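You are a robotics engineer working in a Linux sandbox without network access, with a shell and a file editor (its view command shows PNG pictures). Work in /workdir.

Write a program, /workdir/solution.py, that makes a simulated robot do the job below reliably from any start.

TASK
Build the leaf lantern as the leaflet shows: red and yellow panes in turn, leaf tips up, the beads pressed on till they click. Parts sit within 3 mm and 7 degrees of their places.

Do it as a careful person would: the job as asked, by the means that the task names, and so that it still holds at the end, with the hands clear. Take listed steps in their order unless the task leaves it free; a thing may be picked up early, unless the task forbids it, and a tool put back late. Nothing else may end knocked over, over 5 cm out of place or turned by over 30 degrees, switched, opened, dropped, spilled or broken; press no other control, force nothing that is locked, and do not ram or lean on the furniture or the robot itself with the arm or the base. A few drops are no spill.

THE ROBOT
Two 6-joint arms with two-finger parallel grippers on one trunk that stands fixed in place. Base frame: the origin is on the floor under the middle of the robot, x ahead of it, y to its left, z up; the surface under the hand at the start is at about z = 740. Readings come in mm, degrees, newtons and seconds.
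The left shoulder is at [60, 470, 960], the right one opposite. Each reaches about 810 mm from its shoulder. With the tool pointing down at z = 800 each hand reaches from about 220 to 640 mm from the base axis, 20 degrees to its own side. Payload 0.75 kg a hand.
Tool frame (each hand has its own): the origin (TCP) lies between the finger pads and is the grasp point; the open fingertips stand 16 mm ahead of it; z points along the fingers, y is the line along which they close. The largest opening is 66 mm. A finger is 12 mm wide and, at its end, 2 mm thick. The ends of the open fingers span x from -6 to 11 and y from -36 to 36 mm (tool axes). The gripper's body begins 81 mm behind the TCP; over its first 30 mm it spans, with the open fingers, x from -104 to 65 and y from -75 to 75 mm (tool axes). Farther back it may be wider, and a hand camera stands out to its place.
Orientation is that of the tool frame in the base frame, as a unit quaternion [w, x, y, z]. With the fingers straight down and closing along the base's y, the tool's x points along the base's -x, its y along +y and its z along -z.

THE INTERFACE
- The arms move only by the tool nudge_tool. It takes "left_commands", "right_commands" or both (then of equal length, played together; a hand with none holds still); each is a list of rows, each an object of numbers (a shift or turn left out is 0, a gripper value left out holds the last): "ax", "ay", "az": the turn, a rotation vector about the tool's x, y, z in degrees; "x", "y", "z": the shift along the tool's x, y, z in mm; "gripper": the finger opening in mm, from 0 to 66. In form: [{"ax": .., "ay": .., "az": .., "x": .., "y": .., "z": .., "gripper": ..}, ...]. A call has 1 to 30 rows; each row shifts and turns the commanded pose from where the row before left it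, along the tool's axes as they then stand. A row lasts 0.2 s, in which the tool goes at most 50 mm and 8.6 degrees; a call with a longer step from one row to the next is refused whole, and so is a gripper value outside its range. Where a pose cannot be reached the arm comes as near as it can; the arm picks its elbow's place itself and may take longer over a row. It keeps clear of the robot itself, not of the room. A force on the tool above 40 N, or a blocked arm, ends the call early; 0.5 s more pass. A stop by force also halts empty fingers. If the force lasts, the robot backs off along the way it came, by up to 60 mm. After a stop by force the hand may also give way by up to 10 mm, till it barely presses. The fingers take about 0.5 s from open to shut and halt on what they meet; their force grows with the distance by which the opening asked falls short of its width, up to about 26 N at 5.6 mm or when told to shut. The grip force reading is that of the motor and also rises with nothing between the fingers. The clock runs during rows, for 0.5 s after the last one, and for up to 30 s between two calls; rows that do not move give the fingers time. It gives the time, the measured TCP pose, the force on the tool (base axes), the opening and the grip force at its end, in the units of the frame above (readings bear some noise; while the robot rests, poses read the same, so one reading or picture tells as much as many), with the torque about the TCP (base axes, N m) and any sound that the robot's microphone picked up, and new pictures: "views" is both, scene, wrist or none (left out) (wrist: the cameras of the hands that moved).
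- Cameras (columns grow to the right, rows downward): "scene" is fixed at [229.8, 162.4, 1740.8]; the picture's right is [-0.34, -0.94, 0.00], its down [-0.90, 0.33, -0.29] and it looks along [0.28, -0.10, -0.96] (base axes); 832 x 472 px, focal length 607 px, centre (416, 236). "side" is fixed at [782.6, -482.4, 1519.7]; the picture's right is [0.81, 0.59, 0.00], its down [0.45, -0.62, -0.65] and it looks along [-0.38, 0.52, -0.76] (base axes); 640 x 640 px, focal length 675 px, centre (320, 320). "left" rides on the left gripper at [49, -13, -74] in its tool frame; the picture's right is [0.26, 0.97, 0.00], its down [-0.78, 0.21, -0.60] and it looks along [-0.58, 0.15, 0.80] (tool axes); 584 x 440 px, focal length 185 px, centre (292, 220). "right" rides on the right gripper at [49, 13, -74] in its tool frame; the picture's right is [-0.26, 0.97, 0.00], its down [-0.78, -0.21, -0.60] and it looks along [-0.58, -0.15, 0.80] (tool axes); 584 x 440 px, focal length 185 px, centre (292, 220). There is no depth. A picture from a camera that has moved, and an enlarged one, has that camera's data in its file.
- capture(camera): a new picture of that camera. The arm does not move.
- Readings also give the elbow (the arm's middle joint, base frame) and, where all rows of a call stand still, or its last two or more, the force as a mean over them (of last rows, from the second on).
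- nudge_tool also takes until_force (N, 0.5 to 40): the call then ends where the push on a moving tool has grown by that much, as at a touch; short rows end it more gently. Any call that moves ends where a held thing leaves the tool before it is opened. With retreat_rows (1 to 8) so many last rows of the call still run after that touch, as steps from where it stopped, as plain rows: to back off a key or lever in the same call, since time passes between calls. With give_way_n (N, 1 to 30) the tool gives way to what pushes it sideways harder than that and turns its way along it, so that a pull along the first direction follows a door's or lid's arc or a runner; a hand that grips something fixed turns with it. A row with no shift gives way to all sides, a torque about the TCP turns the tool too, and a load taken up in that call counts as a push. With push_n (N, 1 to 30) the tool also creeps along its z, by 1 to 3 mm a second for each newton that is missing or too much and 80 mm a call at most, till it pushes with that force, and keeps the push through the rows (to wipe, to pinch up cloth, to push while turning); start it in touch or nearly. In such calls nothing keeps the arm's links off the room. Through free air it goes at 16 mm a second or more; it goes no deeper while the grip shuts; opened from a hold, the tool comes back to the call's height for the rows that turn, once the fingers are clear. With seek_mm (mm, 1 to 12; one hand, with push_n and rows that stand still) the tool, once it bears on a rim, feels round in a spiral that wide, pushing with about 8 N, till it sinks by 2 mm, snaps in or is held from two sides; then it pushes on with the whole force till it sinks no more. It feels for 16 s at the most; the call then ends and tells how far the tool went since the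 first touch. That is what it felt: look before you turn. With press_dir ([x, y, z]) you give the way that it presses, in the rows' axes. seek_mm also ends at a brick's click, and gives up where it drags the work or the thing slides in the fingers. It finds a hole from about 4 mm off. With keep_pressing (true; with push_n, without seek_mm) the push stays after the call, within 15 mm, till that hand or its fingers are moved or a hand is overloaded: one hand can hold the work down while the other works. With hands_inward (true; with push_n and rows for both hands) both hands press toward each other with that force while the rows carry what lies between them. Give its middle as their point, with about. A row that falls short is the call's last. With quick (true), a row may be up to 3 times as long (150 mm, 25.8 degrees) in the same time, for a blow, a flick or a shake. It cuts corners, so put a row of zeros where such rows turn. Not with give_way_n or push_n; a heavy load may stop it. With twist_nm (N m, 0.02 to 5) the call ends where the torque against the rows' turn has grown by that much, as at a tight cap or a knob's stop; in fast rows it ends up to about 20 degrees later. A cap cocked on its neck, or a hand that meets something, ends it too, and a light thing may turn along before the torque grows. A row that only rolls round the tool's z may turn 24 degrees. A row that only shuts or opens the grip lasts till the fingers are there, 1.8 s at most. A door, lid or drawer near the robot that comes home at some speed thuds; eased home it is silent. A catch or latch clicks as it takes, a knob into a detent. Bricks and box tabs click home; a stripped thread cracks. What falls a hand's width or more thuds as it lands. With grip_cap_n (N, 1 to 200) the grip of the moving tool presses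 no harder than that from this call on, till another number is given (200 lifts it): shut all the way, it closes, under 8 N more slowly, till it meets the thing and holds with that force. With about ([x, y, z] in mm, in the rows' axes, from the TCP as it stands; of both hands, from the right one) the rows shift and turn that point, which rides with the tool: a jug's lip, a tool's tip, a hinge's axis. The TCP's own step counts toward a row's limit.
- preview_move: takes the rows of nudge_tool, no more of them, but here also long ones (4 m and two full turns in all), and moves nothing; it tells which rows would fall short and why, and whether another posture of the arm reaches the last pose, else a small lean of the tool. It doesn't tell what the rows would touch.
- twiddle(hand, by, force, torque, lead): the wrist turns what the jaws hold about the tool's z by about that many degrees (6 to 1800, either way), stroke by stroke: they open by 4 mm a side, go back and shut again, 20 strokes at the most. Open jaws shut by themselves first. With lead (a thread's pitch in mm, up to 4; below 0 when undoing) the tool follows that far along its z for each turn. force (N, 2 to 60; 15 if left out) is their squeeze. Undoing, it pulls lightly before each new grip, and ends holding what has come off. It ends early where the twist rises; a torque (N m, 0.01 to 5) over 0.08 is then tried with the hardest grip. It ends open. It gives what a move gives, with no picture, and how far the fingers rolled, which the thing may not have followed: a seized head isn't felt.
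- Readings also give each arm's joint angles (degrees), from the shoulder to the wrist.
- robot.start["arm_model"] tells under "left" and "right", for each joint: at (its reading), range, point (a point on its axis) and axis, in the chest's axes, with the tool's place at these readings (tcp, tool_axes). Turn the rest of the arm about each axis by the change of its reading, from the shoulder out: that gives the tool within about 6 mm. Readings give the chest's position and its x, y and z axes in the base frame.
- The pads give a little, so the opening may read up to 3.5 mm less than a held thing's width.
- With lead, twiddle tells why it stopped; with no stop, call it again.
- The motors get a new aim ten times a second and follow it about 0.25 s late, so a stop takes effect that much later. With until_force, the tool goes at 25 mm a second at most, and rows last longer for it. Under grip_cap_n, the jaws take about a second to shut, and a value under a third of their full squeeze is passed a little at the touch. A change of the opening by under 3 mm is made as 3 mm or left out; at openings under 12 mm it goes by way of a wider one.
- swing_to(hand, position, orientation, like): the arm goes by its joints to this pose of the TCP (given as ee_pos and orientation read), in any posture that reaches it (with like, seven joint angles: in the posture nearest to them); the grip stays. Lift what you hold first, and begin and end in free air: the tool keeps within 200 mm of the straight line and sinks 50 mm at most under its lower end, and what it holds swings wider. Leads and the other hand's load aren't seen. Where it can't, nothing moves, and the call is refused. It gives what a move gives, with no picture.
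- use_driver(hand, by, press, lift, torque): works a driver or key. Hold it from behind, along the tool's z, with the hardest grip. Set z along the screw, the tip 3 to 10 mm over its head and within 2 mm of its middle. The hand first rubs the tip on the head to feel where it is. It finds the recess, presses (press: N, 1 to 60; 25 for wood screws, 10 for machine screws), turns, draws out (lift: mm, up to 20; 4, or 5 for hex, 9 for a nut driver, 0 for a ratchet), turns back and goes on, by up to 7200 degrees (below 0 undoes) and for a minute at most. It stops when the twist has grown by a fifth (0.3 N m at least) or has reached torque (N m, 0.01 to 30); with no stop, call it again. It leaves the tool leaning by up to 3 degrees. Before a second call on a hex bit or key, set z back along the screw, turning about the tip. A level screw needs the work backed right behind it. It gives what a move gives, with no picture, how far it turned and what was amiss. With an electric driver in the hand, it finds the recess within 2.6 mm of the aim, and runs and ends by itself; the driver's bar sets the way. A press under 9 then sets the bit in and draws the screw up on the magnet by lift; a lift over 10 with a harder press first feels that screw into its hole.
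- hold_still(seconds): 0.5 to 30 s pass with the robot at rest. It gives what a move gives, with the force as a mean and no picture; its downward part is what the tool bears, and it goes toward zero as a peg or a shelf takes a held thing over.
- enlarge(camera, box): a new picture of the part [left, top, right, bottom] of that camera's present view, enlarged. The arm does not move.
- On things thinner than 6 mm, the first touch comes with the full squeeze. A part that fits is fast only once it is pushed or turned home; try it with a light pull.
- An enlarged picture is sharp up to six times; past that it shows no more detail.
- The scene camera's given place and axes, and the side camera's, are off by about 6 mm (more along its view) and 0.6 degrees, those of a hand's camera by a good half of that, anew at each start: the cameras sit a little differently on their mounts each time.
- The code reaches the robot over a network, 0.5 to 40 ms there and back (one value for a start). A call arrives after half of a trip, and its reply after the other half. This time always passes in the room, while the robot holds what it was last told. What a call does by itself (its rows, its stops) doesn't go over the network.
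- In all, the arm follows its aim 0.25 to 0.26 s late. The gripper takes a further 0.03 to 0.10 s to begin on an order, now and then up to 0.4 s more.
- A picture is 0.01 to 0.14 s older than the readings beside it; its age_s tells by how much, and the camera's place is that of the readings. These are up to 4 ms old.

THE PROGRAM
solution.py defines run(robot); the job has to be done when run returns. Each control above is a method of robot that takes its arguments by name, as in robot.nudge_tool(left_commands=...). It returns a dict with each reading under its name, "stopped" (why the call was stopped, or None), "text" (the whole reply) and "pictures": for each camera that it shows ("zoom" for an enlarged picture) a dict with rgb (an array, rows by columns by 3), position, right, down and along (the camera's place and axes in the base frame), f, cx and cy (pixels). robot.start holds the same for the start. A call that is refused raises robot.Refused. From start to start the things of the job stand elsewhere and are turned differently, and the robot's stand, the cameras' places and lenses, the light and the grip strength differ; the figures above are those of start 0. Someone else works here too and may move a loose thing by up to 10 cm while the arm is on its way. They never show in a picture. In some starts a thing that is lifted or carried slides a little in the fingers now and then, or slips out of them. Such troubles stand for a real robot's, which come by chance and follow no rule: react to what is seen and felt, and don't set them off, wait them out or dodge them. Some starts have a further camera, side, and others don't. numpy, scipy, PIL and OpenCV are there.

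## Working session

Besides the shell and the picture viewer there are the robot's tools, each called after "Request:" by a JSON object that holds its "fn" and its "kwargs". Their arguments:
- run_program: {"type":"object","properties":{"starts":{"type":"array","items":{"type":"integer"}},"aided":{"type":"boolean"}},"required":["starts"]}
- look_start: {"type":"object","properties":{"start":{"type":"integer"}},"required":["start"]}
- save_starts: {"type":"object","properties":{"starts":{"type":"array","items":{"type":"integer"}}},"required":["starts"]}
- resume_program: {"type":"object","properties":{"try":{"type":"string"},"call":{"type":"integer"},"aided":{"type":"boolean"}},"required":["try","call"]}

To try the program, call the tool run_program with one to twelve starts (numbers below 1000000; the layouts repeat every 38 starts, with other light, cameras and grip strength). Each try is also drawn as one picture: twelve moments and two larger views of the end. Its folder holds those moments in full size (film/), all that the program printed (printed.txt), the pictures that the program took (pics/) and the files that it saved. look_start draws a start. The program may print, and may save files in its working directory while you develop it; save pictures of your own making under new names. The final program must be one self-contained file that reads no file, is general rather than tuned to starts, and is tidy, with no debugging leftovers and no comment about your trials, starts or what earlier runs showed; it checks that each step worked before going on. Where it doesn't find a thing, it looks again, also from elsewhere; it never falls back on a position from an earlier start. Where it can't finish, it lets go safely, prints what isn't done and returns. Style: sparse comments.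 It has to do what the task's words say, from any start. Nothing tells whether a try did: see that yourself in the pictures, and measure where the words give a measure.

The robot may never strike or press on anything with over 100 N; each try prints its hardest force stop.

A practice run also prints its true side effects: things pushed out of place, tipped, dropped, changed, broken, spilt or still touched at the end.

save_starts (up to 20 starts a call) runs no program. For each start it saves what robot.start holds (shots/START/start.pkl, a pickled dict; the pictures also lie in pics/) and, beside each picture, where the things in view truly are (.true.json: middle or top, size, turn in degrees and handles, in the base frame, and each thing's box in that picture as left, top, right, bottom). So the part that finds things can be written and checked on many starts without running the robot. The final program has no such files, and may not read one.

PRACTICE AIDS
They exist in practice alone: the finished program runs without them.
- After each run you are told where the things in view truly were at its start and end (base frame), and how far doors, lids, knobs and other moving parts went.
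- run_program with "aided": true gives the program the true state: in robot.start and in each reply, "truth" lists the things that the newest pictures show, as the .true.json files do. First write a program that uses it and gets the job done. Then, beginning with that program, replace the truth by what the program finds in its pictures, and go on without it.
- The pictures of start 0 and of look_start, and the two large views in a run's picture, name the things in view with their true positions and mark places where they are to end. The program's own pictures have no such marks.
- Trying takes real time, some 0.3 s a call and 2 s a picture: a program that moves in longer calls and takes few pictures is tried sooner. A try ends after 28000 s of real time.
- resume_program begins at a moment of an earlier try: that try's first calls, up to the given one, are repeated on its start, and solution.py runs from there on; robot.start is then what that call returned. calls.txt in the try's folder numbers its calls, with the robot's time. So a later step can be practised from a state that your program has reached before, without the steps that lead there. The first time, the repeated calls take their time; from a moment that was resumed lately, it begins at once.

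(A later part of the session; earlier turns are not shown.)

```bash
cd /workdir; cat src/d_shapes.py src/g_plan.py
```

```text
# ---------------------------------------------------------------- shapes

def block(xs, ys, zs):
    return np.array(list(itertools.product(xs, ys, zs)), float)


def lathe(profile, n=20, phase=0.0):
    return np.concatenate([ring(r, z, n, phase) for r, z in profile])


def stack(outline, *levels):
    return np.concatenate([np.c_[outline[:, :2], np.full(len(outline), z)] for z in levels])


def triangle(side, corner, z=0.0):
    """A triangle with cut corners, one of them toward +x; the arguments are distances from its middle."""
    half = (2 * side - corner) / math.sqrt(3)
    return np.concatenate([apply(turn(EZ, a), [[corner, -half, z], [corner, half, z]]) for a in (0, 120, 240)])


def hexagon(flat, corner, z=0.0):
    """A hexagon with blunt corners toward multiples of 60 degrees."""
    half = 2 * flat - math.sqrt(3) * corner
    return np.concatenate([apply(turn(EZ, a), [[corner, -half, z], [corner, half, z]]) for a in range(0, 360, 60)])


class Solid:
    """A convex body. Its colour is one name, or a pair for its level faces and its sides."""

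    def __init__(self, pts, colour=None):
        hull = ConvexHull(pts)
        first, face = np.unique(np.round(hull.equations, 3) + 0.0, axis=0, return_index=True, return_inverse=True)[1:]
        self.planes, self.points, face = hull.equations[first], pts[hull.vertices], face.ravel()
        self.middle = (self.points.min(0) + self.points.max(0)) / 2
        self.radius = np.linalg.norm(self.points - self.middle, axis=1).max()
        level, side = colour if isinstance(colour, tuple) else (colour, colour)
        self.colours = [level if abs(n) > 0.99 else side for n in self.planes[:, 2]]
        self.edges = [(*pts[np.delete(hull.simplices[i], k)], face[i], face[j])
                      for i, around in enumerate(hull.neighbors) for k, j in enumerate(around) if face[i] != face[j]]
        self.facets = pts[hull.simplices]

    def distance(self, pts):
        return (self.planes[:, :3] @ pts.T + self.planes[:, 3:]).max(0)

    def hides(self, eye, pts, grow):
        """Which points the body, grown by so much, hides from eye."""
        rate = (pts - eye) @ self.planes[:, :3].T
        at = (grow - self.planes[:, :3] @ eye - self.planes[:, 3]) / np.where(np.abs(rate) < 1e-9, 1e-9, rate)
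        return np.maximum(np.where(rate < 0, at, 0).max(1), 0) < np.minimum(np.where(rate < 0, 1, at).min(1), 1)

    def skin(self, pitch):
        """Points all over its surface."""
        pts = [self.points]
        for a, b, c in self.facets:
            n = int(max(np.linalg.norm(d) for d in (a - b, b - c, c - a)) / pitch * 1.5) + 1
            i, j = np.nonzero(np.add.outer(np.arange(n + 1), np.arange(n + 1)) <= n)
            pts.append(a + np.outer(i / n, b - a) + np.outer(j / n, c - a))
        pts = np.concatenate(pts)
        free, tree, kept = np.ones(len(pts), bool), cKDTree(pts), []
        for i in np.argsort(-(np.abs(pts @ self.planes[:, :3].T + self.planes[:, 3]) < 0.01).sum(1), kind="stable"):
            if free[i]:
                kept.append(i)
                free[tree.query_ball_point(pts[i], pitch * 0.8)] = False
        return pts[kept]


class Cloud:
    """Surface points, each with the clearance that it needs beyond the margin asked for."""

    def __init__(self, pts, need=0.0):
        self.pts, self.need, self.tree = pts, need, cKDTree(pts)


class Obstacles:
    def __init__(self, solids):
        self.solids = [(solid, inv(T)) for solid, T in solids]
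        self.centres = np.array([apply(T, solid.middle) for solid, T in solids])
        self.radii = np.array([solid.radius for solid, _ in solids])

    def room(self, cloud, T, enough=30.0):
        least, gaps = enough, cloud.tree.query(apply(inv(T), self.centres))[0] - self.radii
        for i in np.argsort(gaps):
            if gaps[i] - 4 > least or least < -3:
                break
            solid, back = self.solids[i]
            least = min(least, (solid.distance(apply(back @ T, cloud.pts)) - cloud.need).min())
        return least


class Kind:
    """A kind of thing: convex bodies, and samples along the outlines of its patches of colour.

    Faces that are seen at a slant whose sine is under gloss mirror their surroundings.
    """

    def __init__(self, name, solids, marks=(), pitch=3.0, skip=None, gloss=0.0, least=1):
        self.name, self.solids, self.gloss = name, solids, gloss
        self.points = np.concatenate([s.points for s in solids])
        self.middle = (self.points.min(0) + self.points.max(0)) / 2
        self.radius = np.linalg.norm(self.points - self.middle, axis=1).max()
        self.cloud = Cloud(np.concatenate([s.skin(8) for s in solids]))
        rows = []

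        def add(a, b, inward, face, beyond, colour, pitch):
            n = max(int(np.linalg.norm(b - a) / pitch) + 1, least)
            for at in a + np.outer((np.arange(n) + 0.5) / n, b - a):
                if not (skip and skip(at)):
                    rows.append((at, unit(b - a), inward, face, beyond, colour))

        for s in solids:
            for a, b, f, g in s.edges:
                face, other = s.planes[f, :3], s.planes[g, :3]
                if s.colours[f]:
                    inward = unit(face * (face @ other) - other)
                    add(a, b, inward, face, other * (s.colours[f] == s.colours[g]), s.colours[f], pitch)
        for loop, face, colour in marks:
            for a, b in zip(loop, np.roll(loop, 1, 0)):
                out = unit(np.cross(b - a, face))
                add(a, b, out * np.sign(out @ (a - loop.mean(0))), face, np.zeros(3), colour, pitch * 0.7)
        if rows:
            self.at, self.along, self.inward, self.face, self.beyond, self.colour = map(np.array, zip(*rows))


PIN_RING, BASE_TOP, RECESS = 62.0, 29.0, 4.0
TENON, POST_TOP, PIN_TOP, ROOF_THICK = 12.0, 102.0, 117.0, 6.0
PANE_WIDE, PANE_HIGH, BEAD_HIGH, TABLE = 54.0, 88.0, 15.8, -9.0
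SPOKES = [turn(EZ, 60 * k) @ shift(PIN_RING) for k in range(6)]


def in_groove(p):
    radius, off = np.hypot(p[0], p[1]), wrap(math.degrees(math.atan2(p[1], p[0])) - 60, 120)
    return radius > 7 and abs(off) < 22 or radius < 7 and abs(p[2] - TENON) < 0.1


BASE = Kind("base", [Solid(stack(hexagon(71.0, 80.6), 0, BASE_TOP), ("wood", None))],
            [(apply(S @ turn(EZ, 180), triangle(4.15, 6.7, BASE_TOP)), EZ, "wood") for S in SPOKES], 6,
            skip=lambda p: p[2] < 1 or np.hypot(p[0], p[1]) > 79.5)
ROOF = Kind("roof", [Solid(stack(hexagon(67.4, 76.8), 0, ROOF_THICK), ("wood", None)),
                     Solid(lathe([(11, 6), (11, 21)]), "brown"),
                     Solid(lathe([(11, 21), (13, 24), (13, 29), (11, 31)]), "brown")],
            [(apply(S, ring(2.9, z, 8)), n, "wood") for S in SPOKES for z, n in ((0, -EZ), (ROOF_THICK, EZ))], 6,
            skip=lambda p: np.hypot(p[0], p[1]) > 75.5 or abs(p[2] - 21) < 0.1)
LIGHT = Kind("tea light", [Solid(lathe([(19, 0), (19, 17)], 24), ("white", None)),
                           Solid(lathe([(3, 17), (5, 25), (0.8, 38)], 8))])
POST = Kind("post", [Solid(lathe([(9.24, TENON), (9.24, POST_TOP)], 6, 30), "brown"),
                     Solid(np.r_[triangle(2.8, 4.55), stack(triangle(4.0, 6.5), 2.5, TENON)], "brown"),
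                     Solid(lathe([(2.5, POST_TOP), (2.5, PIN_TOP - 4), (0.8, PIN_TOP)], 12), "wood")],
            [(apply(turn(EZ, a), [(3.6, -1.85, POST_TOP), (9, -1.85, POST_TOP), (9, 1.85, POST_TOP), (3.6, 1.85, POST_TOP)]),
              EZ, "brown") for a in (60, 180, 300)], skip=in_groove)
PANE = Kind("pane", [Solid(np.r_[block((-0.8, 0.8), (-25.5, 25.5), (0,)),
                                 block((-1.5, 1.5), (-27, 27), (2.5, PANE_HIGH))], "black")],
            [(np.array([[x, -20, 7], [x, 20, 7], [x, 20, 81], [x, -20, 81]]), EX * np.sign(x), "black") for x in (-1.5, 1.5)],
            4, gloss=0.35, least=5)
BEAD = Kind("bead", [Solid(lathe([(6, 0), (7.85, 3), (7.85, 12), (5.45, BEAD_HIGH)], 16), ("any", "rust"))], pitch=2.0)
RACK = Kind("rack", [Solid(block((-28, 28), (-17, 17), (0, 13)))])
STAND = Kind("stand", [Solid(block((-7, 7), (-21, 21), (0, 13)))])
FOREARM = Kind("forearm", [Solid(lathe([(50, -45), (50, 320)], 8))])
TRUNK = [Solid(block((-200, x), (-650, 650), (600, z))) for x, z in ((185, 795), (140, 848))] + [
    Solid(lathe([(75, 800), (75, 1050)], 8) + (60, y, 0)) for y in (-470, 470)]


class Thing:
    """A thing in its pose T. Once fitted it has a slot, and it is fast unless it has yet to click.

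    sunk is how deep it sticks in the lantern short of a slot; sure is whether it is known which way up it is.
    """

    def __init__(self, kind, T, colour=None):
        self.kind, self.T, self.origin, self.colour = kind, T, T, colour
        self.slot, self.fast, self.sunk, self.sure = None, True, 0.0, kind is not BEAD

    @property
    def middle(self):
        return apply(self.T, self.kind.middle)

    @property
    def solids(self):
        return [(solid, self.T) for solid in self.kind.solids]


def jaw(*sections):
    return np.concatenate([block((x0, x1), (y0, y1), (z,)) for x0, x1, y0, y1, z in sections])


class Hand:
    """The gripper's bodies in the tool's frame."""

    TIP, WAIST, HEEL = (-2.7, 7, 0, 2, 16), (-21, 18.5, 1, 21, -32), (-29, 29, 2, 27, -46)
    FINGER = Solid(jaw(TIP, HEEL, (-24, 24, 2, 27, -72)))
    FINGER_SEEN = [Solid(jaw(TIP, WAIST)), Solid(jaw(WAIST, HEEL, (-29, 29, 2, 27, -56), (-22, 22, 2, 27, -72)))]
    FINGER_SKIN = FINGER.skin(5)

    def __init__(self, side):
        y = -14 if side == "left" else 14
        self.body = [Solid(b) for b in (
            block((-23, 23), (-76, 76), (-100, -72)), block((-38, 30), (-28, 28), (-135, -78)),
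            np.array([(x, w, z) for w in (-24, 24) for x, z in ((-36, -112), (-62, -106), (-98, -90), (-108, -94),
                                                                (-119, -122), (-80, -141), (-36, -134))], float),
            lathe([(42, -135), (45, -225)], 8),
            np.r_[block((22,), (y - 4, y + 4), (-86, -78)), block((44, 64), (y - 12, y + 12), (-91, -72)), [[57, y, -68]]])]
        self.body_skin, self.clouds = np.concatenate([s.skin(11) for s in self.body]), {}

    @staticmethod
    def sides(opening):
        return [frame(np.diag([1.0, s, 1]), (0, s * opening / 2, 0)) for s in (-1, 1)]

    def cloud(self, opening):
        opening = round(opening)
        if opening not in self.clouds:
            pts = np.concatenate([apply(S, self.FINGER_SKIN) for S in self.sides(opening)] + [self.body_skin])
            self.clouds[opening] = Cloud(pts, np.clip(-pts[:, 2] / 20, 0, 4))
        return self.clouds[opening]

    def solids(self, T, opening):
        return [(self.FINGER, T @ S) for S in self.sides(opening)] + [(s, T) for s in self.body]

    def seen_solids(self, T, opening):
        return [(s, T @ S) for S in self.sides(opening) for s in self.FINGER_SEEN] + [(self.body[0], T)]


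# ---------------------------------------------------------------- planning

# A grasp's pose is the tool's in the thing's frame; slack is how much less room than usual will do for it.
Grasp = collections.namedtuple("Grasp", "name pose width opening cost slack", defaults=[0])
# The fitting: how high over its place the part meets its seat, how high it is clear of it, how far it may slide home.
Handling = collections.namedtuple("Handling", "grasps turns entry clear drops lift hands")
Step = collections.namedtuple("Step", "verb arm grasp T")
STAND_OFF, ROOMY, TRANSFER = 45.0, 16.0, 5.0


def grasps(points, yaws, tilts, width, opening, pad, cost=0.0):
    return [Grasp((p, yaw, tilt), pointing(p, yaw, tilt) @ shift(-pad[0], 0, -pad[1]), width, opening,
                  cost + 0.2 * i + abs(tilt) / 90) for i, p in enumerate(points) for yaw in yaws for tilt in tilts]


def turns(count):
    return np.array([turn(EZ, 360 * k / count) for k in range(count)])


TILTS = (0, 15, 30, 42, 52, 62)
HANDLING = {
    LIGHT: Handling(grasps([(0, 0, 13)], [0], TILTS[:5], 38, 54, (3, 12)), turns(24), RECESS, RECESS + 5, [0], 15, False),
    POST: Handling(grasps([(0, 0, 85), (0, 0, 60), (0, 0, 32)], [30, 90], TILTS + (-25, 90, -90), 16, 32, (1.5, 5)),
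                   turns(3), TENON, TENON + 5, [0], 20, True),
    PANE: Handling(grasps([(0, 0, 76), (0, 13, 78), (0, -14, 74), (0, -16, 40), (0, -16, 20)], [90], TILTS + (-25, 72, 90), 3, 18, (2, 8))
                   + grasps([(0, 0, 77), (0, 0, 45), (0, 0, 22)], [0], TILTS + (90, -90), PANE_WIDE, 66, (2, 10), 1.0),
                   turns(2), POST_TOP - TENON, PIN_TOP - TENON + 5, [0, 8, 16, 24, 32, 40, 48], 20, True),
    ROOF: Handling(grasps([(0, 0, 26.5)], [0, 15, 30, 45], TILTS[:5], 26, 46, (2, 7)),
                   turns(6), PIN_TOP - POST_TOP, PIN_TOP - POST_TOP + 6, [0], 15, False),
    BEAD: Handling(grasps([(0, 0, BEAD_HIGH / 2)], [0], range(-165, 181, 15), 15.6, 29, (2.5, 12.5)),
                   turns(24), PIN_TOP - POST_TOP - ROOF_THICK, PIN_TOP - POST_TOP - ROOF_THICK + 5, [0, 2, 4], 15, False),
}
POKES = [poke for tilt in TILTS for poke in grasps([(0, 0, BEAD_HIGH)], [0], [tilt], 0, 0, (6 if tilt else 2, 16))]


def strain(q):
    """How ill a posture suits fine work."""
    q = np.degrees(q)
    return 2.5 * soft(q[2], 55, 15) ** 2 + 1.5 * soft(q[4], 45, 12) ** 2 + abs(q[3]) / 150 + abs(q[5]) / 300


def awkward(tool):
    """A cost for slanted fingers, more so with the camera on their upper side."""
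    return 1.2 * abs(tool[2, 0]) ** 2 + 2.5 * max(tool[2, 0], 0) + 8 * abs(tool[2, 1])


def wrist_within(arm, tools, reach=597):
    wrists = tools[..., :3, :3] @ arm.chain.wrist_in_tool + tools[..., :3, 3]
    return np.linalg.norm(wrists - apply(arm.cal.stand(), arm.chain.shoulder), axis=-1) < reach


def postures(arm, grasp, kind, T, rise):
    """The thing's like-looking poses at T that the arm reaches with this grasp, also that much higher; best first."""
    poses, found, margins = T @ HANDLING[kind].turns, [], (17 - 3 * grasp.slack, 13 - 2 * grasp.slack)
    tools = poses @ grasp.pose
    fine = (tools[:, 2, 2] < -0.4 + grasp.slack / 10) & (np.abs(tools[:, 2, 1]) < 0.2)
    fine &= wrist_within(arm, raised(tools, rise), 602 + 2 * grasp.slack)
    for pose, tool in zip(poses[fine], tools[fine]):
        low, high = arm.reachable(tool, *margins), arm.reachable(raised(tool, rise), *margins)
        if low is not None and high is not None and arm.reachable(tool @ shift(z=-STAND_OFF), 8, 6) is not None:
            found.append((max(strain(low), strain(high)) + awkward(tool), pose))
    return sorted(found, key=lambda f: f[0])


def tightness(arm, grasp, tool, rise, obstacles):
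    """A cost for little room round the hand as it opens, backs off or rises; None if there is none."""
    least = 6.0
    for opening, T in ([(grasp.opening, tool @ shift(z=-d)) for d in (0, 15, 30, STAND_OFF)]
                       + [(grasp.width, raised(tool, z)) for z in (0, 12, rise)]):
        least = obstacles.room(arm.hand.cloud(opening), T, least)
        if least < 1 - 0.7 * grasp.slack:
            return None
    return (6 - least) / 4


def taking(arm, grasp, kind, T, obstacles, lift):
    """The best way to take up or set down a thing at T with this grasp: its cost and the thing's pose."""
    best = None
    for cost, pose in postures(arm, grasp, kind, T, lift):
        if best is None or cost + 0.4 < best[0]:
            tight = tightness(arm, grasp, pose @ grasp.pose, lift, obstacles)
            if tight is not None and (best is None or cost + tight < best[0]):
                best = cost + tight, pose
    return best


def seating(arm, grasp, kind, pose, obstacles, limit=99.0):
    """The cost, if under the limit, of fitting a part in this very pose, and how far it is to slide home."""
    best, handling = None, HANDLING[kind]
    for drop in handling.drops:
        if drop / 20 + 0.4 < limit:
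            tight = tightness(arm, grasp, raised(pose @ grasp.pose, drop), handling.clear - drop, obstacles)
            if tight is not None and drop / 20 + tight < limit:
                limit = drop / 20 + tight
                best = limit, drop
    return best


def fitting(arm, grasp, kind, T, obstacles):
    """The best way to fit a part at T with this grasp: its cost and the part's pose."""
    best = None
    for cost, pose in postures(arm, grasp, kind, T, HANDLING[kind].clear):
        seat = seating(arm, grasp, kind, pose, obstacles, (best[0] if best else 99) - cost)
        if seat:
            best = cost + seat[0], pose
    return best and (best[0] + grasp.cost, best[1])


def handing(giver, held, taker, grasp, kind):
    """The best meeting of two hands on a thing: its cost, the giver's pose, and the thing's as the taker sees it."""
    best, sign = None, 1 if giver.side == "left" else -1
    hand = Obstacles(giver.hand.solids(np.eye(4), held.opening))
    for twist in HANDLING[kind].turns:
        across = inv(held.pose) @ twist @ grasp.pose
        room = hand.room(taker.hand.cloud(grasp.opening), across, 24)
        if room < 12 or hand.room(taker.hand.cloud(grasp.opening), across @ shift(z=-25), 24) < 12:
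            continue
        tools = np.array([pointing((x, sign * 10, 250), -sign * yaw, tilt)
                          for x in (330, 400) for yaw in (20, 50, 80) for tilt in (0, 25, 50)])
        for tool in tools[wrist_within(giver, tools, 585) & wrist_within(taker, tools @ across, 585)]:
            qs = giver.reachable(tool), taker.reachable(tool @ across), taker.reachable(tool @ across @ shift(z=-STAND_OFF))
            if all(q is not None for q in qs) and (tool @ across)[2, 2] < -0.2:
                cost = (strain(qs[0]) + strain(qs[1])) / 2 + (24 - room) / 6
                if best is None or cost < best[0]:
                    best = cost, tool, tool @ inv(held.pose) @ twist
    return best


def rests(bench, arms, thing):
    """Poses in which a thing can be set down on a free part of the mat, to be taken anew."""
    size, rim = thing.kind.radius, 30 + thing.kind.radius
    xs, ys = (np.arange(a + rim, b - rim, 10.0) for a, b in zip(bench.low, bench.high))
    spots = np.array([(x, y, 6) for x in xs for y in ys])
    free = np.min([solid.distance(apply(inv(T), spots)) for solid, T in bench.solids(thing)], 0) - size
    far = [np.linalg.norm(spots - apply(arm.cal.stand(), arm.chain.shoulder), axis=1) for arm in arms]
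    for distance in (np.maximum(*far), *far):
        for spot in spots[free > 15][np.argsort((np.maximum(distance, 430) - 2 * np.minimum(free, 65))[free > 15])[:1]]:
            yield shift(*spot[:2])
            if thing.kind is BEAD:
                yield from (upright((*spot[:2], 7.8), yaw) @ ON_SIDE @ shift(z=-BEAD_HIGH / 2) for yaw in ALL_ROUND)


def route(bench, arms, things, goal, failures, slack):
    """The cheapest steps that bring one of the things to the goal, by way of the other hand or the mat if need be.

    things gives for each the cost of choosing it; steps that have failed cost more.
    """
    kind = next(iter(things)).kind
    handling = HANDLING[kind]
    holder = next((arm for arm in arms if arm.thing in things), None)
    options = [grasp._replace(slack=slack) for grasp in handling.grasps] + ([holder.held(slack + 1)] if holder else [])
    holds = [(arm, i) for arm in arms for i in range(len(handling.grasps))]
    around = functools.cache(lambda thing: Obstacles(bench.fixed + bench.solids(thing)))
    seated = Obstacles(bench.fixed + bench.solids(*[t for t in things if t.sunk or holder]))
    spots = functools.cache(lambda thing: list(rests(bench, arms, thing)))
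    fits = functools.cache(lambda arm, i: fitting(arm, options[i], kind, goal, seated))
    least = min([fits(*hold)[0] for hold in holds if fits(*hold)], default=None)
    if least is None:
        return None
    queue, count, done = [], itertools.count(), set()

    def rest_of(state):
        hold = state[1:] if isinstance(state[1], Arm) else None
        return 0 if state[1] == "goal" else least if not hold else min((fits(*hold) or [99])[0], least + TRANSFER)

    def push(cost, state, steps, work=None):
        if state not in done:
            heapq.heappush(queue, (cost + rest_of(state), next(count), cost, state, steps, work))

    @functools.cache
    def on_bench(verb, thing, spot, arm, i):
        T, sunk = (thing.T, thing.sunk) if spot is None else (spots(thing)[spot], 0)
        found = taking(arm, options[i], kind, T, around(thing), handling.lift + sunk)
        return found and (found[0], [Step(verb, arm, options[i], found[1])])

    def hand_over(arm, i, j):
        found = handing(arm, options[i], arm.other, options[j], kind)
        return found and (found[0], [Step("offer", arm, options[i], found[1]), Step("take", arm.other, options[j], found[2])])

    def fit_in(arm, i):
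        return fits(arm, i) and (fits(arm, i)[0], [Step("fit", arm, options[i], fits(arm, i)[1])])

    for thing in [holder.thing] if holder else things:
        push(0 if holder else things[thing], (thing, holder, len(options) - 1) if holder else (thing, None), [])
    while queue:
        _, _, cost, state, steps, work = heapq.heappop(queue)
        if state in done or cost > 4 * TRANSFER + 20 + things[state[0]]:
            continue
        if work:
            found = work()
            if found:
                shunned = sum(2 * failures[step.verb, step.arm, step.grasp.name] ** 2 for step in found[1])
                push(cost + found[0] + shunned, state, steps + found[1])
            continue
        done.add(state)
        thing, where = state[:2]
        if where == "goal":
            return thing, steps, cost
        if not isinstance(where, Arm):
            for arm, i in holds:
                push(cost, (thing, arm, i), steps, functools.partial(on_bench, "take", thing, where, arm, i))
            continue
        arm, i = state[1:]
        push(cost, (thing, "goal"), steps, functools.partial(fit_in, arm, i))
        if handling.hands:
            for j in range(len(handling.grasps)):
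                push(cost + TRANSFER, (thing, arm.other, j), steps, functools.partial(hand_over, arm, i, j))
        else:
            for spot in range(len(spots(thing))):
                push(cost + TRANSFER, (thing, spot), steps, functools.partial(on_bench, "rest", thing, spot, arm, i))


def best_route(*problem):
    """A route with the usual room, or with less where that saves much."""
    best = None
    for slack in (0, 1, 2):
        if best is None or len(best[1]) > 4:
            found = route(*problem, slack)
            if found and (best is None or found[2] + 4 * slack < best[2]):
                best = found[0], found[1], found[2] + 4 * slack
    return best
```

```bash
cd /workdir; for s in 40 43; do echo "=== $s"; grep -nE '^(tea|post|pane|roof|bead|click) |TROUBLE|!!|Stopped|search|examine|SLID|checkpoint' runs/025_start$s/log.txt | cut -c1-150 | head -70; done
```

```text
=== 40
22:checkpoint 38 survey cpu 15 {'swi': (2, 0.43), 'nud': (20, 1.94), 'cap': (16, 0.85)}
23:tea light 0 from [338.39  84.09   0.  ] 0.3 [('take', 'l', ((0, 0, 13), 0, 0), 0), ('fit', 'l', ((0, 0, 13), 0, 0), 0)]
31:tea light 0 from [337.42  85.95  10.83] 0.5 [('fit', 'l', ((0, 0, 13), 0, 0), 1)]
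61:checkpoint 75 tea light 0 cpu 19 {'swi': (2, 0.43), 'nud': (39, 1.66), 'cap': (25, 0.76), 'enl': (9, 0.47)}
62:post 5 from [560.37 430.49   1.  ] 0.5 [('take', 'l', ((0, 0, 85), 30, 15), 0), ('fit', 'l', ((0, 0, 85), 30, 15), 0)]
69:  MAT SLID [ 2.76  3.52 -0.02 -0.01 -0.   -0.73]
72:post 5 from [560.43 430.23   2.71] 0.3 [('fit', 'l', ((0, 0, 85), 30, 15), 1)]
73:  !! stopped in row 5 (left hand): the arm was blocked; the commanded pose is now the measured one stops so far: 1 | stopped in row 5 (left hand): 
74:  !! None stops so far: 1
75:  TROUBLE the left arm was stopped
77:checkpoint 91 trouble cpu 21 {'swi': (3, 0.79), 'nud': (48, 1.71), 'cap': (28, 0.74), 'enl': (12, 0.5)}
78:post 5 from [542.1  434.2   32.58] 2.3 [('fit', 'l', ((0, 0, 85), 30, 15), 1)]
79:  !! None heard: thud | stops so far: 1
80:  !! None stops so far: 1
82:  MAT SLID [ 29.49 -29.7    0.09  -0.    -0.     5.93]
85:  TROUBLE the base is not where it was
87:checkpoint 95 trouble cpu 22 {'swi': (3, 0.79), 'nud': (50, 1.98), 'cap': (29, 0.73), 'enl': (13, 0.53)}
88:  !! None stops so far: 1
89:  !! None stops so far: 1
90:  !! None stops so far: 1
91:  !! None stops so far: 1
94:  search base []
97:post 5 from [259.03 448.32 181.36] 14.5 [('offer', 'l', ((0, 0, 85), 30, 15), 1), ('take', 'r', ((0, 0, 32), 30, 90), 0), ('offer', 'r', ((0, 0, 32
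98:  !! None stops so far: 1
99:  !! None stops so far: 1
102:  !! None stops so far: 1
105:  TROUBLE the offered part was not seen
107:checkpoint 109 trouble cpu 26 {'swi': (3, 0.79), 'nud': (57, 2.22), 'cap': (34, 0.71), 'enl': (15, 0.53)}
108:post 5 from [411.45 -40.03 173.71] 16.6 [('offer', 'l', ((0, 0, 85), 30, 15), 1), ('take', 'r', ((0, 0, 32), 30, 90), 0), ('offer', 'r', ((0, 0, 3
109:  !! None stops so far: 1
110:  !! None stops so far: 1
113:  !! None stops so far: 1
116:  TROUBLE the offered part was not seen
118:checkpoint 116 trouble cpu 33 {'swi': (3, 0.79), 'nud': (60, 2.31), 'cap': (36, 0.7), 'enl': (17, 0.56)}
119:post 5 from [410.64 -39.36 172.1 ] 22.6 [('offer', 'l', ((0, 0, 85), 30, 15), 1), ('take', 'r', ((0, 0, 32), 30, 90), 0), ('offer', 'r', ((0, 0, 3
120:  !! None stops so far: 1
121:  !! None stops so far: 1
124:  !! None stops so far: 1
127:  TROUBLE the offered part was not seen
129:checkpoint 123 trouble cpu 41 {'swi': (3, 0.79), 'nud': (63, 2.5), 'cap': (38, 0.71), 'enl': (19, 0.57)}
130:post 5 from [446.84  -4.06 172.88] 32.6 [('offer', 'l', ((0, 0, 85), 30, 15), 1), ('take', 'r', ((0, 0, 32), 30, 90), 0), ('offer', 'r', ((0, 0, 3
131:  !! None stops so far: 1
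132:  !! None stops so far: 1
135:  !! None stops so far: 1
138:  TROUBLE the offered part was not seen
140:checkpoint 130 trouble cpu 49 {'swi': (3, 0.79), 'nud': (66, 2.6), 'cap': (40, 0.7), 'enl': (21, 0.56)}
141:  !! None stops so far: 1
142:  !! None stops so far: 1
143:  !! None stops so far: 1
146:  !! None stops so far: 1
147:  !! None stops so far: 1
148:  !! None stops so far: 1
149:  !! None stops so far: 1
150:  !! None stops so far: 1
151:post 5 from [480.51 431.05   1.  ] 3.6 [('take', 'l', ((0, 0, 85), 30, 52), 0), ('fit', 'l', ((0, 0, 85), 30, 52), 0)]
152:  !! None stops so far: 1
153:  !! None stops so far: 1
156:  TROUBLE the post is not where it was
158:checkpoint 144 trouble cpu 55 {'swi': (3, 0.79), 'nud': (76, 2.61), 'cap': (42, 0.69), 'enl': (23, 0.56)}
159:  !! None stops so far: 1
160:  !! None stops so far: 1
161:  !! None stops so far: 1
162:  !! None stops so far: 1
164:  search post []
167:post 5 from [559.83 431.46   1.  ] 3.7 [('take', 'l', ((0, 0, 85), 30, 52), 0), ('fit', 'l', ((0, 0, 85), 30, 52), 0)]
168:  !! None stops so far: 1
169:  !! None stops so far: 1
170:  !! None stops so far: 1
173:  TROUBLE the post is not where it was
175:checkpoint 156 trouble cpu 57 {'swi': (3, 0.79), 'nud': (83, 2.67), 'cap': (46, 0.68), 'enl': (24, 0.56)}
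=== 43
51:checkpoint 64 survey cpu 35 {'swi': (2, 0.42), 'nud': (36, 2.13), 'cap': (26, 0.71)}
52:tea light 0 from [303.3  -16.12   0.  ] 1.1 [('take', 'r', ((0, 0, 13), 0, 15), 0), ('fit', 'r', ((0, 0, 13), 0, 15), 0)]
60:tea light 0 from [302.94 -16.11  15.44] 1.0 [('fit', 'r', ((0, 0, 13), 0, 15), 1)]
84:checkpoint 101 tea light 0 cpu 38 {'swi': (2, 0.42), 'nud': (59, 1.85), 'cap': (33, 0.68), 'enl': (7, 0.52)}
85:post 0 from [560.28 280.24   1.  ] 1.5 [('take', 'l', ((0, 0, 85), 90, 30), 0), ('fit', 'l', ((0, 0, 85), 90, 30), 0)]
93:post 0 from [561.32 279.57  21.66] 0.8 [('fit', 'l', ((0, 0, 85), 90, 30), 1)]
117:checkpoint 138 post 0 cpu 42 {'swi': (2, 0.42), 'nud': (82, 1.69), 'cap': (40, 0.67), 'enl': (14, 0.51)}
118:post 5 from [480.24 170.18   1.  ] 10.8 [('take', 'l', ((0, 0, 32), 30, 62), 0), ('offer', 'l', ((0, 0, 32), 30, 62), 0), ('take', 'r', ((0, 0, 85
128:post 5 from [473.4  172.91   4.7 ] 9.6 [('offer', 'l', ((0, 0, 32), 30, 62), 1), ('take', 'r', ((0, 0, 85), 90, 52), 0), ('fit', 'r', ((0, 0, 85),
129:  !! stopped in row 4 (left hand): the arm was blocked; the commanded pose is now the measured one stops so far: 1 | stopped in row 4 (left hand):
130:  !! None stops so far: 1
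131:  TROUBLE the left arm was stopped
133:checkpoint 158 trouble cpu 47 {'swi': (3, 0.86), 'nud': (94, 1.75), 'cap': (44, 0.66), 'enl': (17, 0.51)}
134:post 5 from [456.7  184.13   7.04] 11.6 [('offer', 'l', ((0, 0, 32), 30, 62), 1), ('take', 'r', ((0, 0, 85), 90, 52), 0), ('fit', 'r', ((0, 0, 85)
135:  !! None stops so far: 1
136:  !! stopped in row 4 (left hand): the arm was blocked; the commanded pose is now the measured one stops so far: 2 | stopped in row 4 (left hand):
137:  !! None stops so far: 2
138:  TROUBLE the left arm was stopped
140:checkpoint 161 trouble cpu 47 {'swi': (4, 1.06), 'nud': (96, 1.78), 'cap': (44, 0.66), 'enl': (17, 0.51)}
141:post 5 from [442.04 192.15   8.96] 17.6 [('offer', 'l', ((0, 0, 32), 30, 62), 1), ('take', 'r', ((0, 0, 85), 90, 52), 0), ('fit', 'r', ((0, 0, 85)
142:  !! None stops so far: 2
143:  !! stopped in row 13 (left hand): the arm was blocked; the commanded pose is now the measured one stops so far: 3 | stopped in row 13 (left hand
144:  !! None stops so far: 3
145:  TROUBLE the left arm was stopped
147:checkpoint 164 trouble cpu 47 {'swi': (5, 1.23), 'nud': (98, 1.88), 'cap': (44, 0.66), 'enl': (17, 0.51)}
148:post 5 from [419.52 201.82  20.56] 27.6 [('offer', 'l', ((0, 0, 32), 30, 62), 1), ('take', 'r', ((0, 0, 85), 90, 52), 0), ('fit', 'r', ((0, 0, 85)
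149:  !! None stops so far: 3
150:  !! None stops so far: 3
152:  MAT SLID [-17.54   7.62   0.03   0.    -0.    -4.37]
155:  !! None stops so far: 3
158:  !! None stops so far: 3
159:  !! None stops so far: 3
162:  !! None stops so far: 3
163:  !! None stops so far: 3
164:  !! None stops so far: 3
165:  !! None stops so far: 3
166:  !! None stops so far: 3
167:  !! None stops so far: 3
168:  !! None stops so far: 3
169:  !! None stops so far: 3
171:  !! None heard: thud, thud | stops so far: 3
172:  !! stopped in row 7 (left hand): the held thing left the tool; the commanded pose is now the measured one stops so far: 3 | stopped in row 7 (le
173:  !! None stops so far: 3
174:  TROUBLE the fingers missed the post
176:checkpoint 186 trouble cpu 48 {'swi': (6, 1.12), 'nud': (113, 1.85), 'cap': (47, 0.66), 'enl': (20, 0.52)}
177:  !! None stops so far: 3
178:  !! None stops so far: 3
179:  !! None stops so far: 3
180:  TROUBLE the post slipped out of the fingers
182:checkpoint 189 trouble cpu 48 {'swi': (6, 1.12), 'nud': (116, 1.88), 'cap': (47, 0.66), 'enl': (20, 0.52)}
183:  !! None stops so far: 3
184:  !! None stops so far: 3
185:  !! None stops so far: 3
186:  !! None stops so far: 3
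187:  !! None stops so far: 3
188:  !! None stops so far: 3
191:  search post []
194:post 5 from [480.46 280.12   1.  ] 29.7 [('take', 'l', ((0, 0, 32), 30, 62), 0), ('offer', 'l', ((0, 0, 32), 30, 62), 0), ('take', 'r', ((0, 0, 85
195:  !! None stops so far: 3
196:  !! None stops so far: 3
197:  !! None stops so far: 3
200:  !! None stops so far: 3
201:  !! None stops so far: 3
204:  !! None stops so far: 3
205:  !! None stops so far: 3
206:  !! None stops so far: 3
207:  !! None stops so far: 3
209:  !! None stops so far: 3
210:  !! None stops so far: 3
211:  TROUBLE the fingers missed the post
```

```bash
cd /workdir; sed -n 60,86p runs/025_start40/log.txt | cut -c1-330; echo; sed -n 84,133p runs/025_start43/log.txt | cut -c1-330; cat lib.py | head -120
```

```text
    #10
checkpoint 75 tea light 0 cpu 19 {'swi': (2, 0.43), 'nud': (39, 1.66), 'cap': (25, 0.76), 'enl': (9, 0.47)}
post 5 from [560.37 430.49   1.  ] 0.5 [('take', 'l', ((0, 0, 85), 30, 15), 0), ('fit', 'l', ((0, 0, 85), 30, 15), 0)]
  locate post [ 0.29 -0.62  0.03  0.01  0.13 -1.99] 0.65 212 True
    #11
  locate post [-0.11 -0.05  0.01 -0.    0.11 -1.48] 0.63 212 True
    #12
  grip left 15.1 1.01 [ 0.6  -1.17  0.41  0.31 -0.02 -0.14]
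  mat? [ 7.94 -2.62 -0.37 -0.05 -0.04 -0.72] 507.9180845073356
  MAT SLID [ 2.76  3.52 -0.02 -0.01 -0.   -0.73]
  hold post [ 0.54  0.24 -0.75  0.02 -1.64  0.29] 0.6 0.53 163 2
    #13
post 5 from [560.43 430.23   2.71] 0.3 [('fit', 'l', ((0, 0, 85), 30, 15), 1)]
  !! stopped in row 5 (left hand): the arm was blocked; the commanded pose is now the measured one stops so far: 1 | stopped in row 5 (left hand): the arm was blocked; the commanded pose is now the measured one
  !! None stops so far: 1
  TROUBLE the left arm was stopped
   T  base 472,144/-88/2
checkpoint 91 trouble cpu 21 {'swi': (3, 0.79), 'nud': (48, 1.71), 'cap': (28, 0.74), 'enl': (12, 0.5)}
post 5 from [542.1  434.2   32.58] 2.3 [('fit', 'l', ((0, 0, 85), 30, 15), 1)]
  !! None heard: thud | stops so far: 1
  !! None stops so far: 1
  mat? [11.57 21.05  0.1   0.   -0.02  6.08] 1523.6890967094198
  MAT SLID [ 29.49 -29.7    0.09  -0.    -0.     5.93]
  lantern [ 0.03 -0.    0.   -0.    0.    0.01] 0.0 108 True
    #14
  TROUBLE the base is not where it was
   T  base 441,-86/-96/0

checkpoint 101 tea light 0 cpu 38 {'swi': (2, 0.42), 'nud': (59, 1.85), 'cap': (33, 0.68), 'enl': (7, 0.52)}
post 0 from [560.28 280.24   1.  ] 1.5 [('take', 'l', ((0, 0, 85), 90, 30), 0), ('fit', 'l', ((0, 0, 85), 90, 30), 0)]
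  locate post [ 0.63 -0.84  0.08  0.15  0.1  -1.71] 0.73 210 True
    #11
  locate post [ 0.16 -0.27  0.02 -0.03  0.   -1.06] 0.72 210 True
    #12
  grip left 15.1 0.74 [-0.89 -0.35  0.2   0.01 -0.26  0.05]
  hold post [-0.13 -0.04 -0.57  0.11  0.59 -0.45] 0.64 0.64 205 2
    #13
post 0 from [561.32 279.57  21.66] 0.8 [('fit', 'l', ((0, 0, 85), 90, 30), 1)]
  lantern [-0.32 -0.04  0.01  0.   -0.01 -0.05] 0.95 145 True
    #14
  hold post [ 0.18  0.09  0.05 -0.08 -0.13 -0.19] 0.65 0.65 135 2
    #15
   T  base 481,-10/-90/0 | po@31 r62 z36 t1
  lantern [-0.06 -0.05  0.02 -0.   -0.    0.17] 0.94 142 True
    #16
  hold post [ 0.28 -0.21  0.04 -0.06  1.78 -0.43] 0.61 0.6 140 2
    #17
   T  base 481,-10/-90/0 | po@31 r63 z32 t1
  hover [-0.28  0.15 15.07  0.46  0.12  0.11] 0.7
  probe [-1.51  2.06  5.01  0.29  0.2   0.07] [ 0.6 -1.3  2.3]
  lantern [ 0.    0.05  0.02 -0.   -0.01 -0.01] 0.94 133 True
    #18
  hold post [-0.38  0.15 -0.04 -0.21 -1.62  0.17] 0.64 0.65 109 2
    #19
   T  base 481,-10/-90/0 | po@32 r62 z22 t2
  seen [ 0.44 -0.06  5.42 -0.97 -0.79 -0.05]
  home [-0.27  0.54  1.91 -0.15 -0.21 -0.05] [-6.   4.3 -0.5] 0
  watch [-0.18  0.55  0.49 -0.   -0.02  0.32] 0.96 80
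  check [ 0.62 -0.49 -0.3  -0.2  -0.23 -0.45] 0.71 0.72 107
   T  base 481,-10/-90/0 | po@30 r62 z16 t0
    #20
checkpoint 138 post 0 cpu 42 {'swi': (2, 0.42), 'nud': (82, 1.69), 'cap': (40, 0.67), 'enl': (14, 0.51)}
post 5 from [480.24 170.18   1.  ] 10.8 [('take', 'l', ((0, 0, 32), 30, 62), 0), ('offer', 'l', ((0, 0, 32), 30, 62), 0), ('take', 'r', ((0, 0, 85), 90, 30), 0), ('fit', 'r', ((0, 0, 85), 90, 30), 0)]
  locate post [ -1.76  -1.17  -0.02  -0.21   0.25 -12.97] 0.67 166 True
    #21
  locate post [ 0.5   0.59  0.01  0.1  -0.22  3.02] 0.72 160 True
    #22
  grip left 15.0 0.85 [ 0.52  0.08  0.81 -0.06 -0.06 -0.13]
  mat? [ 22.43  21.47 -30.36  -0.02   0.01  -0.54] 10733.784300208972
  mat? [  2.63   1.18 -31.26  -0.7    5.72   7.11] 10207.230967857593
  hold post [-1.64 -0.35 -1.23 -0.12 -2.11 -0.22] 0.83 0.83 80 2
    #23
post 5 from [473.4  172.91   4.7 ] 9.6 [('offer', 'l', ((0, 0, 32), 30, 62), 1), ('take', 'r', ((0, 0, 85), 90, 52), 0), ('fit', 'r', ((0, 0, 85), 90, 52), 0)]
  !! stopped in row 4 (left hand): the arm was blocked; the commanded pose is now the measured one stops so far: 1 | stopped in row 4 (left hand): the arm was blocked; the commanded pose is now the measured one
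  !! None stops so far: 1
  TROUBLE the left arm was stopped
   T  base 467,3/-88/0 | po@32 r62 z16 t0
checkpoint 158 trouble cpu 47 {'swi': (3, 0.86), 'nud': (94, 1.75), 'cap': (44, 0.66), 'enl': (17, 0.51)}
import glob as _g, pickle, time, sys
for _f in sorted(_g.glob('/workdir/src/[a-y]_*.py')): exec(compile(open(_f).read(),_f,'exec'))
np.set_printoptions(precision=2, suppress=True, linewidth=190)
import json
from PIL import Image
def loadpic(path):
    d=json.load(open(path[:-4]+'.json')); d['rgb']=np.array(Image.open(path).convert('RGB')); return d

import os
TIMES={}
class Counted:
    """dev wrapper: counts calls, keeps last truth"""
    def __init__(s,robot,n=0):
        s._r=robot; s.n=n; s.start=robot.start; s.Refused=robot.Refused; s.truth={}
    def __getattr__(s,k):
        f=getattr(s._r,k)
        def g(**kw):
            s.n+=1
            t=time.time(); r=f(**kw); x=TIMES.setdefault(k[:3],[0,0]); x[0]+=1; x[1]+=time.time()-t
            if isinstance(r,dict) and r.get('truth'): s.last_truth=r['truth']
            return r
        return g
_out=None
def P(*a):
    global _out
    if _out is None: _out=open('log.txt','w')
    print(*a,file=_out,flush=True)
DEG=np.r_[1,1,1,RAD,RAD,RAD]
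import io
class _Pk(pickle.Pickler):
    def persistent_id(s,o):
        if isinstance(o,Counted): return 'robot'
        if isinstance(o,Kind): return 'K'+o.name
        if isinstance(o,Hand): return 'H'+('left' if o.body[-1].middle[1]<0 else 'right')
    def reducer_override(s,o):
        if isinstance(o,type) and o.__name__ in globals() and globals()[o.__name__] is o: return _cls,(o.__name__,)
        return NotImplemented
def _cls(n): return globals()[n]
_n=[0]
def SHOW(name,views,things,blockers):
    v=views[-1]; _n[0]+=1; os.makedirs('show',exist_ok=True); fn='show/%03d_%s_%s'%(_n[0],name,things[-1].kind.name[:4])
    cv2.imwrite(fn+'.jpg',overlay(v,things,blockers)[...,::-1],[1,92]); print('    #%d'%_n[0],file=_out)
    if KEEP: pickle.dump(([dict(rgb=cv2.imencode('.png',w.rgb)[1],**{k:x for k,x in w.__dict__.items() if k not in('rgb','smooth')}) for w in views],[(t.kind.name,t.T) for t in things],[(s.points,T) for s,T in blockers]),open(fn+'.pkl','wb'))
KEEP=True
MOVES=[]
def loadshow(fn):
    V,TH,BL=pickle.load(open(fn,'rb')); out=[]
    for d in V:
        v=View.__new__(View); v.__dict__.update(d); v.rgb=cv2.imdecode(d['rgb'],1); v.smooth=cv2.GaussianBlur(v.rgb,(0,0),0.7); out.append(v)
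    K={k.name:k for k in (BASE,POST,ROOF,LIGHT,PANE,BEAD)}
    return out,[Thing(K[n],T) for n,T in TH],[(Solid(p),T) for p,T in BL]
def ODD(r):
    o=[l for l in r['text'].split('\n') if l.strip() and not l.startswith(('t:','left_','right_','chest','left joints','right joints','truth'))]
    if o or r['stopped']: P('  !!',r['stopped'],' | '.join(o)[:300])
def checkpoint(robot,state,name=''):
    with open('ck_%04d.pkl'%robot.n,'wb') as f: _Pk(f).dump(state)
    pickle.dump(MOVES,open('moves.pkl','wb')); P('checkpoint',robot.n,name,'cpu',round(time.process_time()),{k:(v[0],round(v[1]/v[0],2)) for k,v in TIMES.items()})
def restore(robot,path):
    class U(pickle.Unpickler):
        def persistent_load(s,pid): return robot if pid=='robot' else _H[pid[1:]] if pid[0]=='H' else {k.name:k for k in (BASE,POST,ROOF,LIGHT,PANE,BEAD,RACK,STAND)}[pid[1:]]
    return U(open(path,'rb')).load()
def box(c,s): return np.array(list(itertools.product(*[(c[i]-s[i],c[i]+s[i]) for i in range(3)])))
def aim(a,eye,target,prefer=None):
    """dev: tool pose whose camera at eye looks roughly at target"""
    best=None
    z0=unit(np.array(target,float)-eye)
    for dx in (0,-15,15,-30,30):
      for roll in range(0,360,10):
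        x=unit(np.cross(z0,EZ) if abs(z0[2])<0.95 else np.cross(z0,EX)); C=frame(np.c_[x,np.cross(z0,x),z0],eye)@turn(EZ,roll)@turn(EX,dx)
        T=C@inv(a.cal.lens()); q=a.reachable(T)
        if q is None: continue
        low=apply(T,np.r_[box((0,0,-40),(15,45,56)),box((-20,0,-110),(85,75,30))])[:,2].min()
        c=abs(dx)*0.02+abs(q[3])+abs(q[5])*0.5+max(0,30-low)*0.2+(prefer(T) if prefer else 0)
        if best is None or c<best[0]: best=c,T,low
    return best[1]
def loadviews(run):
    out=[]
    for d in pickle.load(open(run+'/views.pkl','rb')):
        v=View.__new__(View); v.__dict__.update(d); out.append(v)
        if not hasattr(v,'smooth'):
            v.free=True; v.smooth=cv2.GaussianBlur(v.rgb,(0,0),0.7); v.balance(np.array([0,0,4.6])); v.mask(_H[v.side].seen_solids(v.tool,v.width))
    return out
def rectify(v,T,xr,yr,S,grid=None,gamma=1.0):
    """dev: picture of the plane z=0 of frame T; x to the right, y up"""
    a,b=np.meshgrid(np.arange(xr[0],xr[1],1/S),np.arange(yr[1],yr[0],-1/S))
    px=v.project(apply(T,np.stack([a,b,0*a],-1))).astype(np.float32)
    im=cv2.remap((255*(v.rgb/255.)**gamma).astype(np.uint8),px[...,0],px[...,1],cv2.INTER_CUBIC)
    if grid:
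        o=im.copy()
        for k in np.arange(math.ceil(xr[0]/grid)*grid,xr[1],grid):
            u=int(round((k-xr[0])*S)); cv2.line(o,(u,0),(u,9999),(0,255,255) if k else (255,0,0),1); cv2.putText(im,'%g'%k,(u,12),0,0.38,(255,0,255)); cv2.putText(o,'%g'%k,(u,12),0,0.38,(255,0,255))
        for k in np.arange(math.ceil(yr[0]/grid)*grid,yr[1],grid):
            u=int(round((yr[1]-k)*S)); cv2.line(o,(0,u),(9999,u),(0,255,255) if k else (255,0,0),1); cv2.putText(im,'%g'%k,(0,u),0,0.38,(255,0,255)); cv2.putText(o,'%g'%k,(0,u),0,0.38,(255,0,255))
        im=cv2.addWeighted(im,0.55,o,0.45,0)
    return im
def side_of(v,T):
    """dev: frame whose xy plane holds T's z axis (as y) and faces the camera"""
    eye=apply(inv(T),v.T[:3,3]); n=unit(np.array([eye[0],eye[1],0])); return T@frame(np.c_[np.cross(EZ,n),EZ,n])
def odd(a): return [l for l in a.heard.split('\n') if not l.startswith(('t:','left_','right_','chest','left joints','right joints')) and 'chest axes' not in l]
_H={k:Hand(k) for k in ('left','right')}
def overlay(v,things,blockers=(),S=1,crop=None):
    """dev: outline points drawn on the picture"""
    im=cv2.resize(v.rgb,None,fx=S,fy=S,interpolation=cv2.INTER_CUBIC)
    at,n,c=outline(v,things,list(blockers)); px=(v.project(at)+0.5)*S-0.5
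    for p in px: cv2.circle(im,tuple((p*16).astype(int).tolist()),12,(0,255,255),-1,cv2.LINE_AA,4)
    if crop is not None and len(px):
        lo=np.maximum(px.min(0)-crop,0).astype(int); hi=(px.max(0)+crop).astype(int); im=im[lo[1]:hi[1],lo[0]:hi[0]]
    return np.ascontiguousarray(im)
_TB={}
def TR(robot,tag=''):
    """dev: true state of the parts in the lantern, relative to the base"""
    t=getattr(robot,'__dict__',{}).get('last_truth') or []
    for x in t:
        if x['name']=='lantern base': _TB['b']=x
    if 'b' not in _TB: return
    b=_TB['b']; c=np.array(b['centre']); out=['base %d,%d/%d/%d'%(*c[:2],b['yaw'],b['tilt'])]
    for x in t:
        d=np.array(x['centre'])-c; r=np.hypot(*d[:2]); a=math.degrees(math.atan2(d[1],d[0]))
        if r<90 and x is not b and 'light' not in x['name']:
            out.append('%s@%d r%d z%d t%d'%(x['name'].split()[-1][:2],round(a)%360,round(r),x['foot_top_z'][0]-749,x['tilt']))
```

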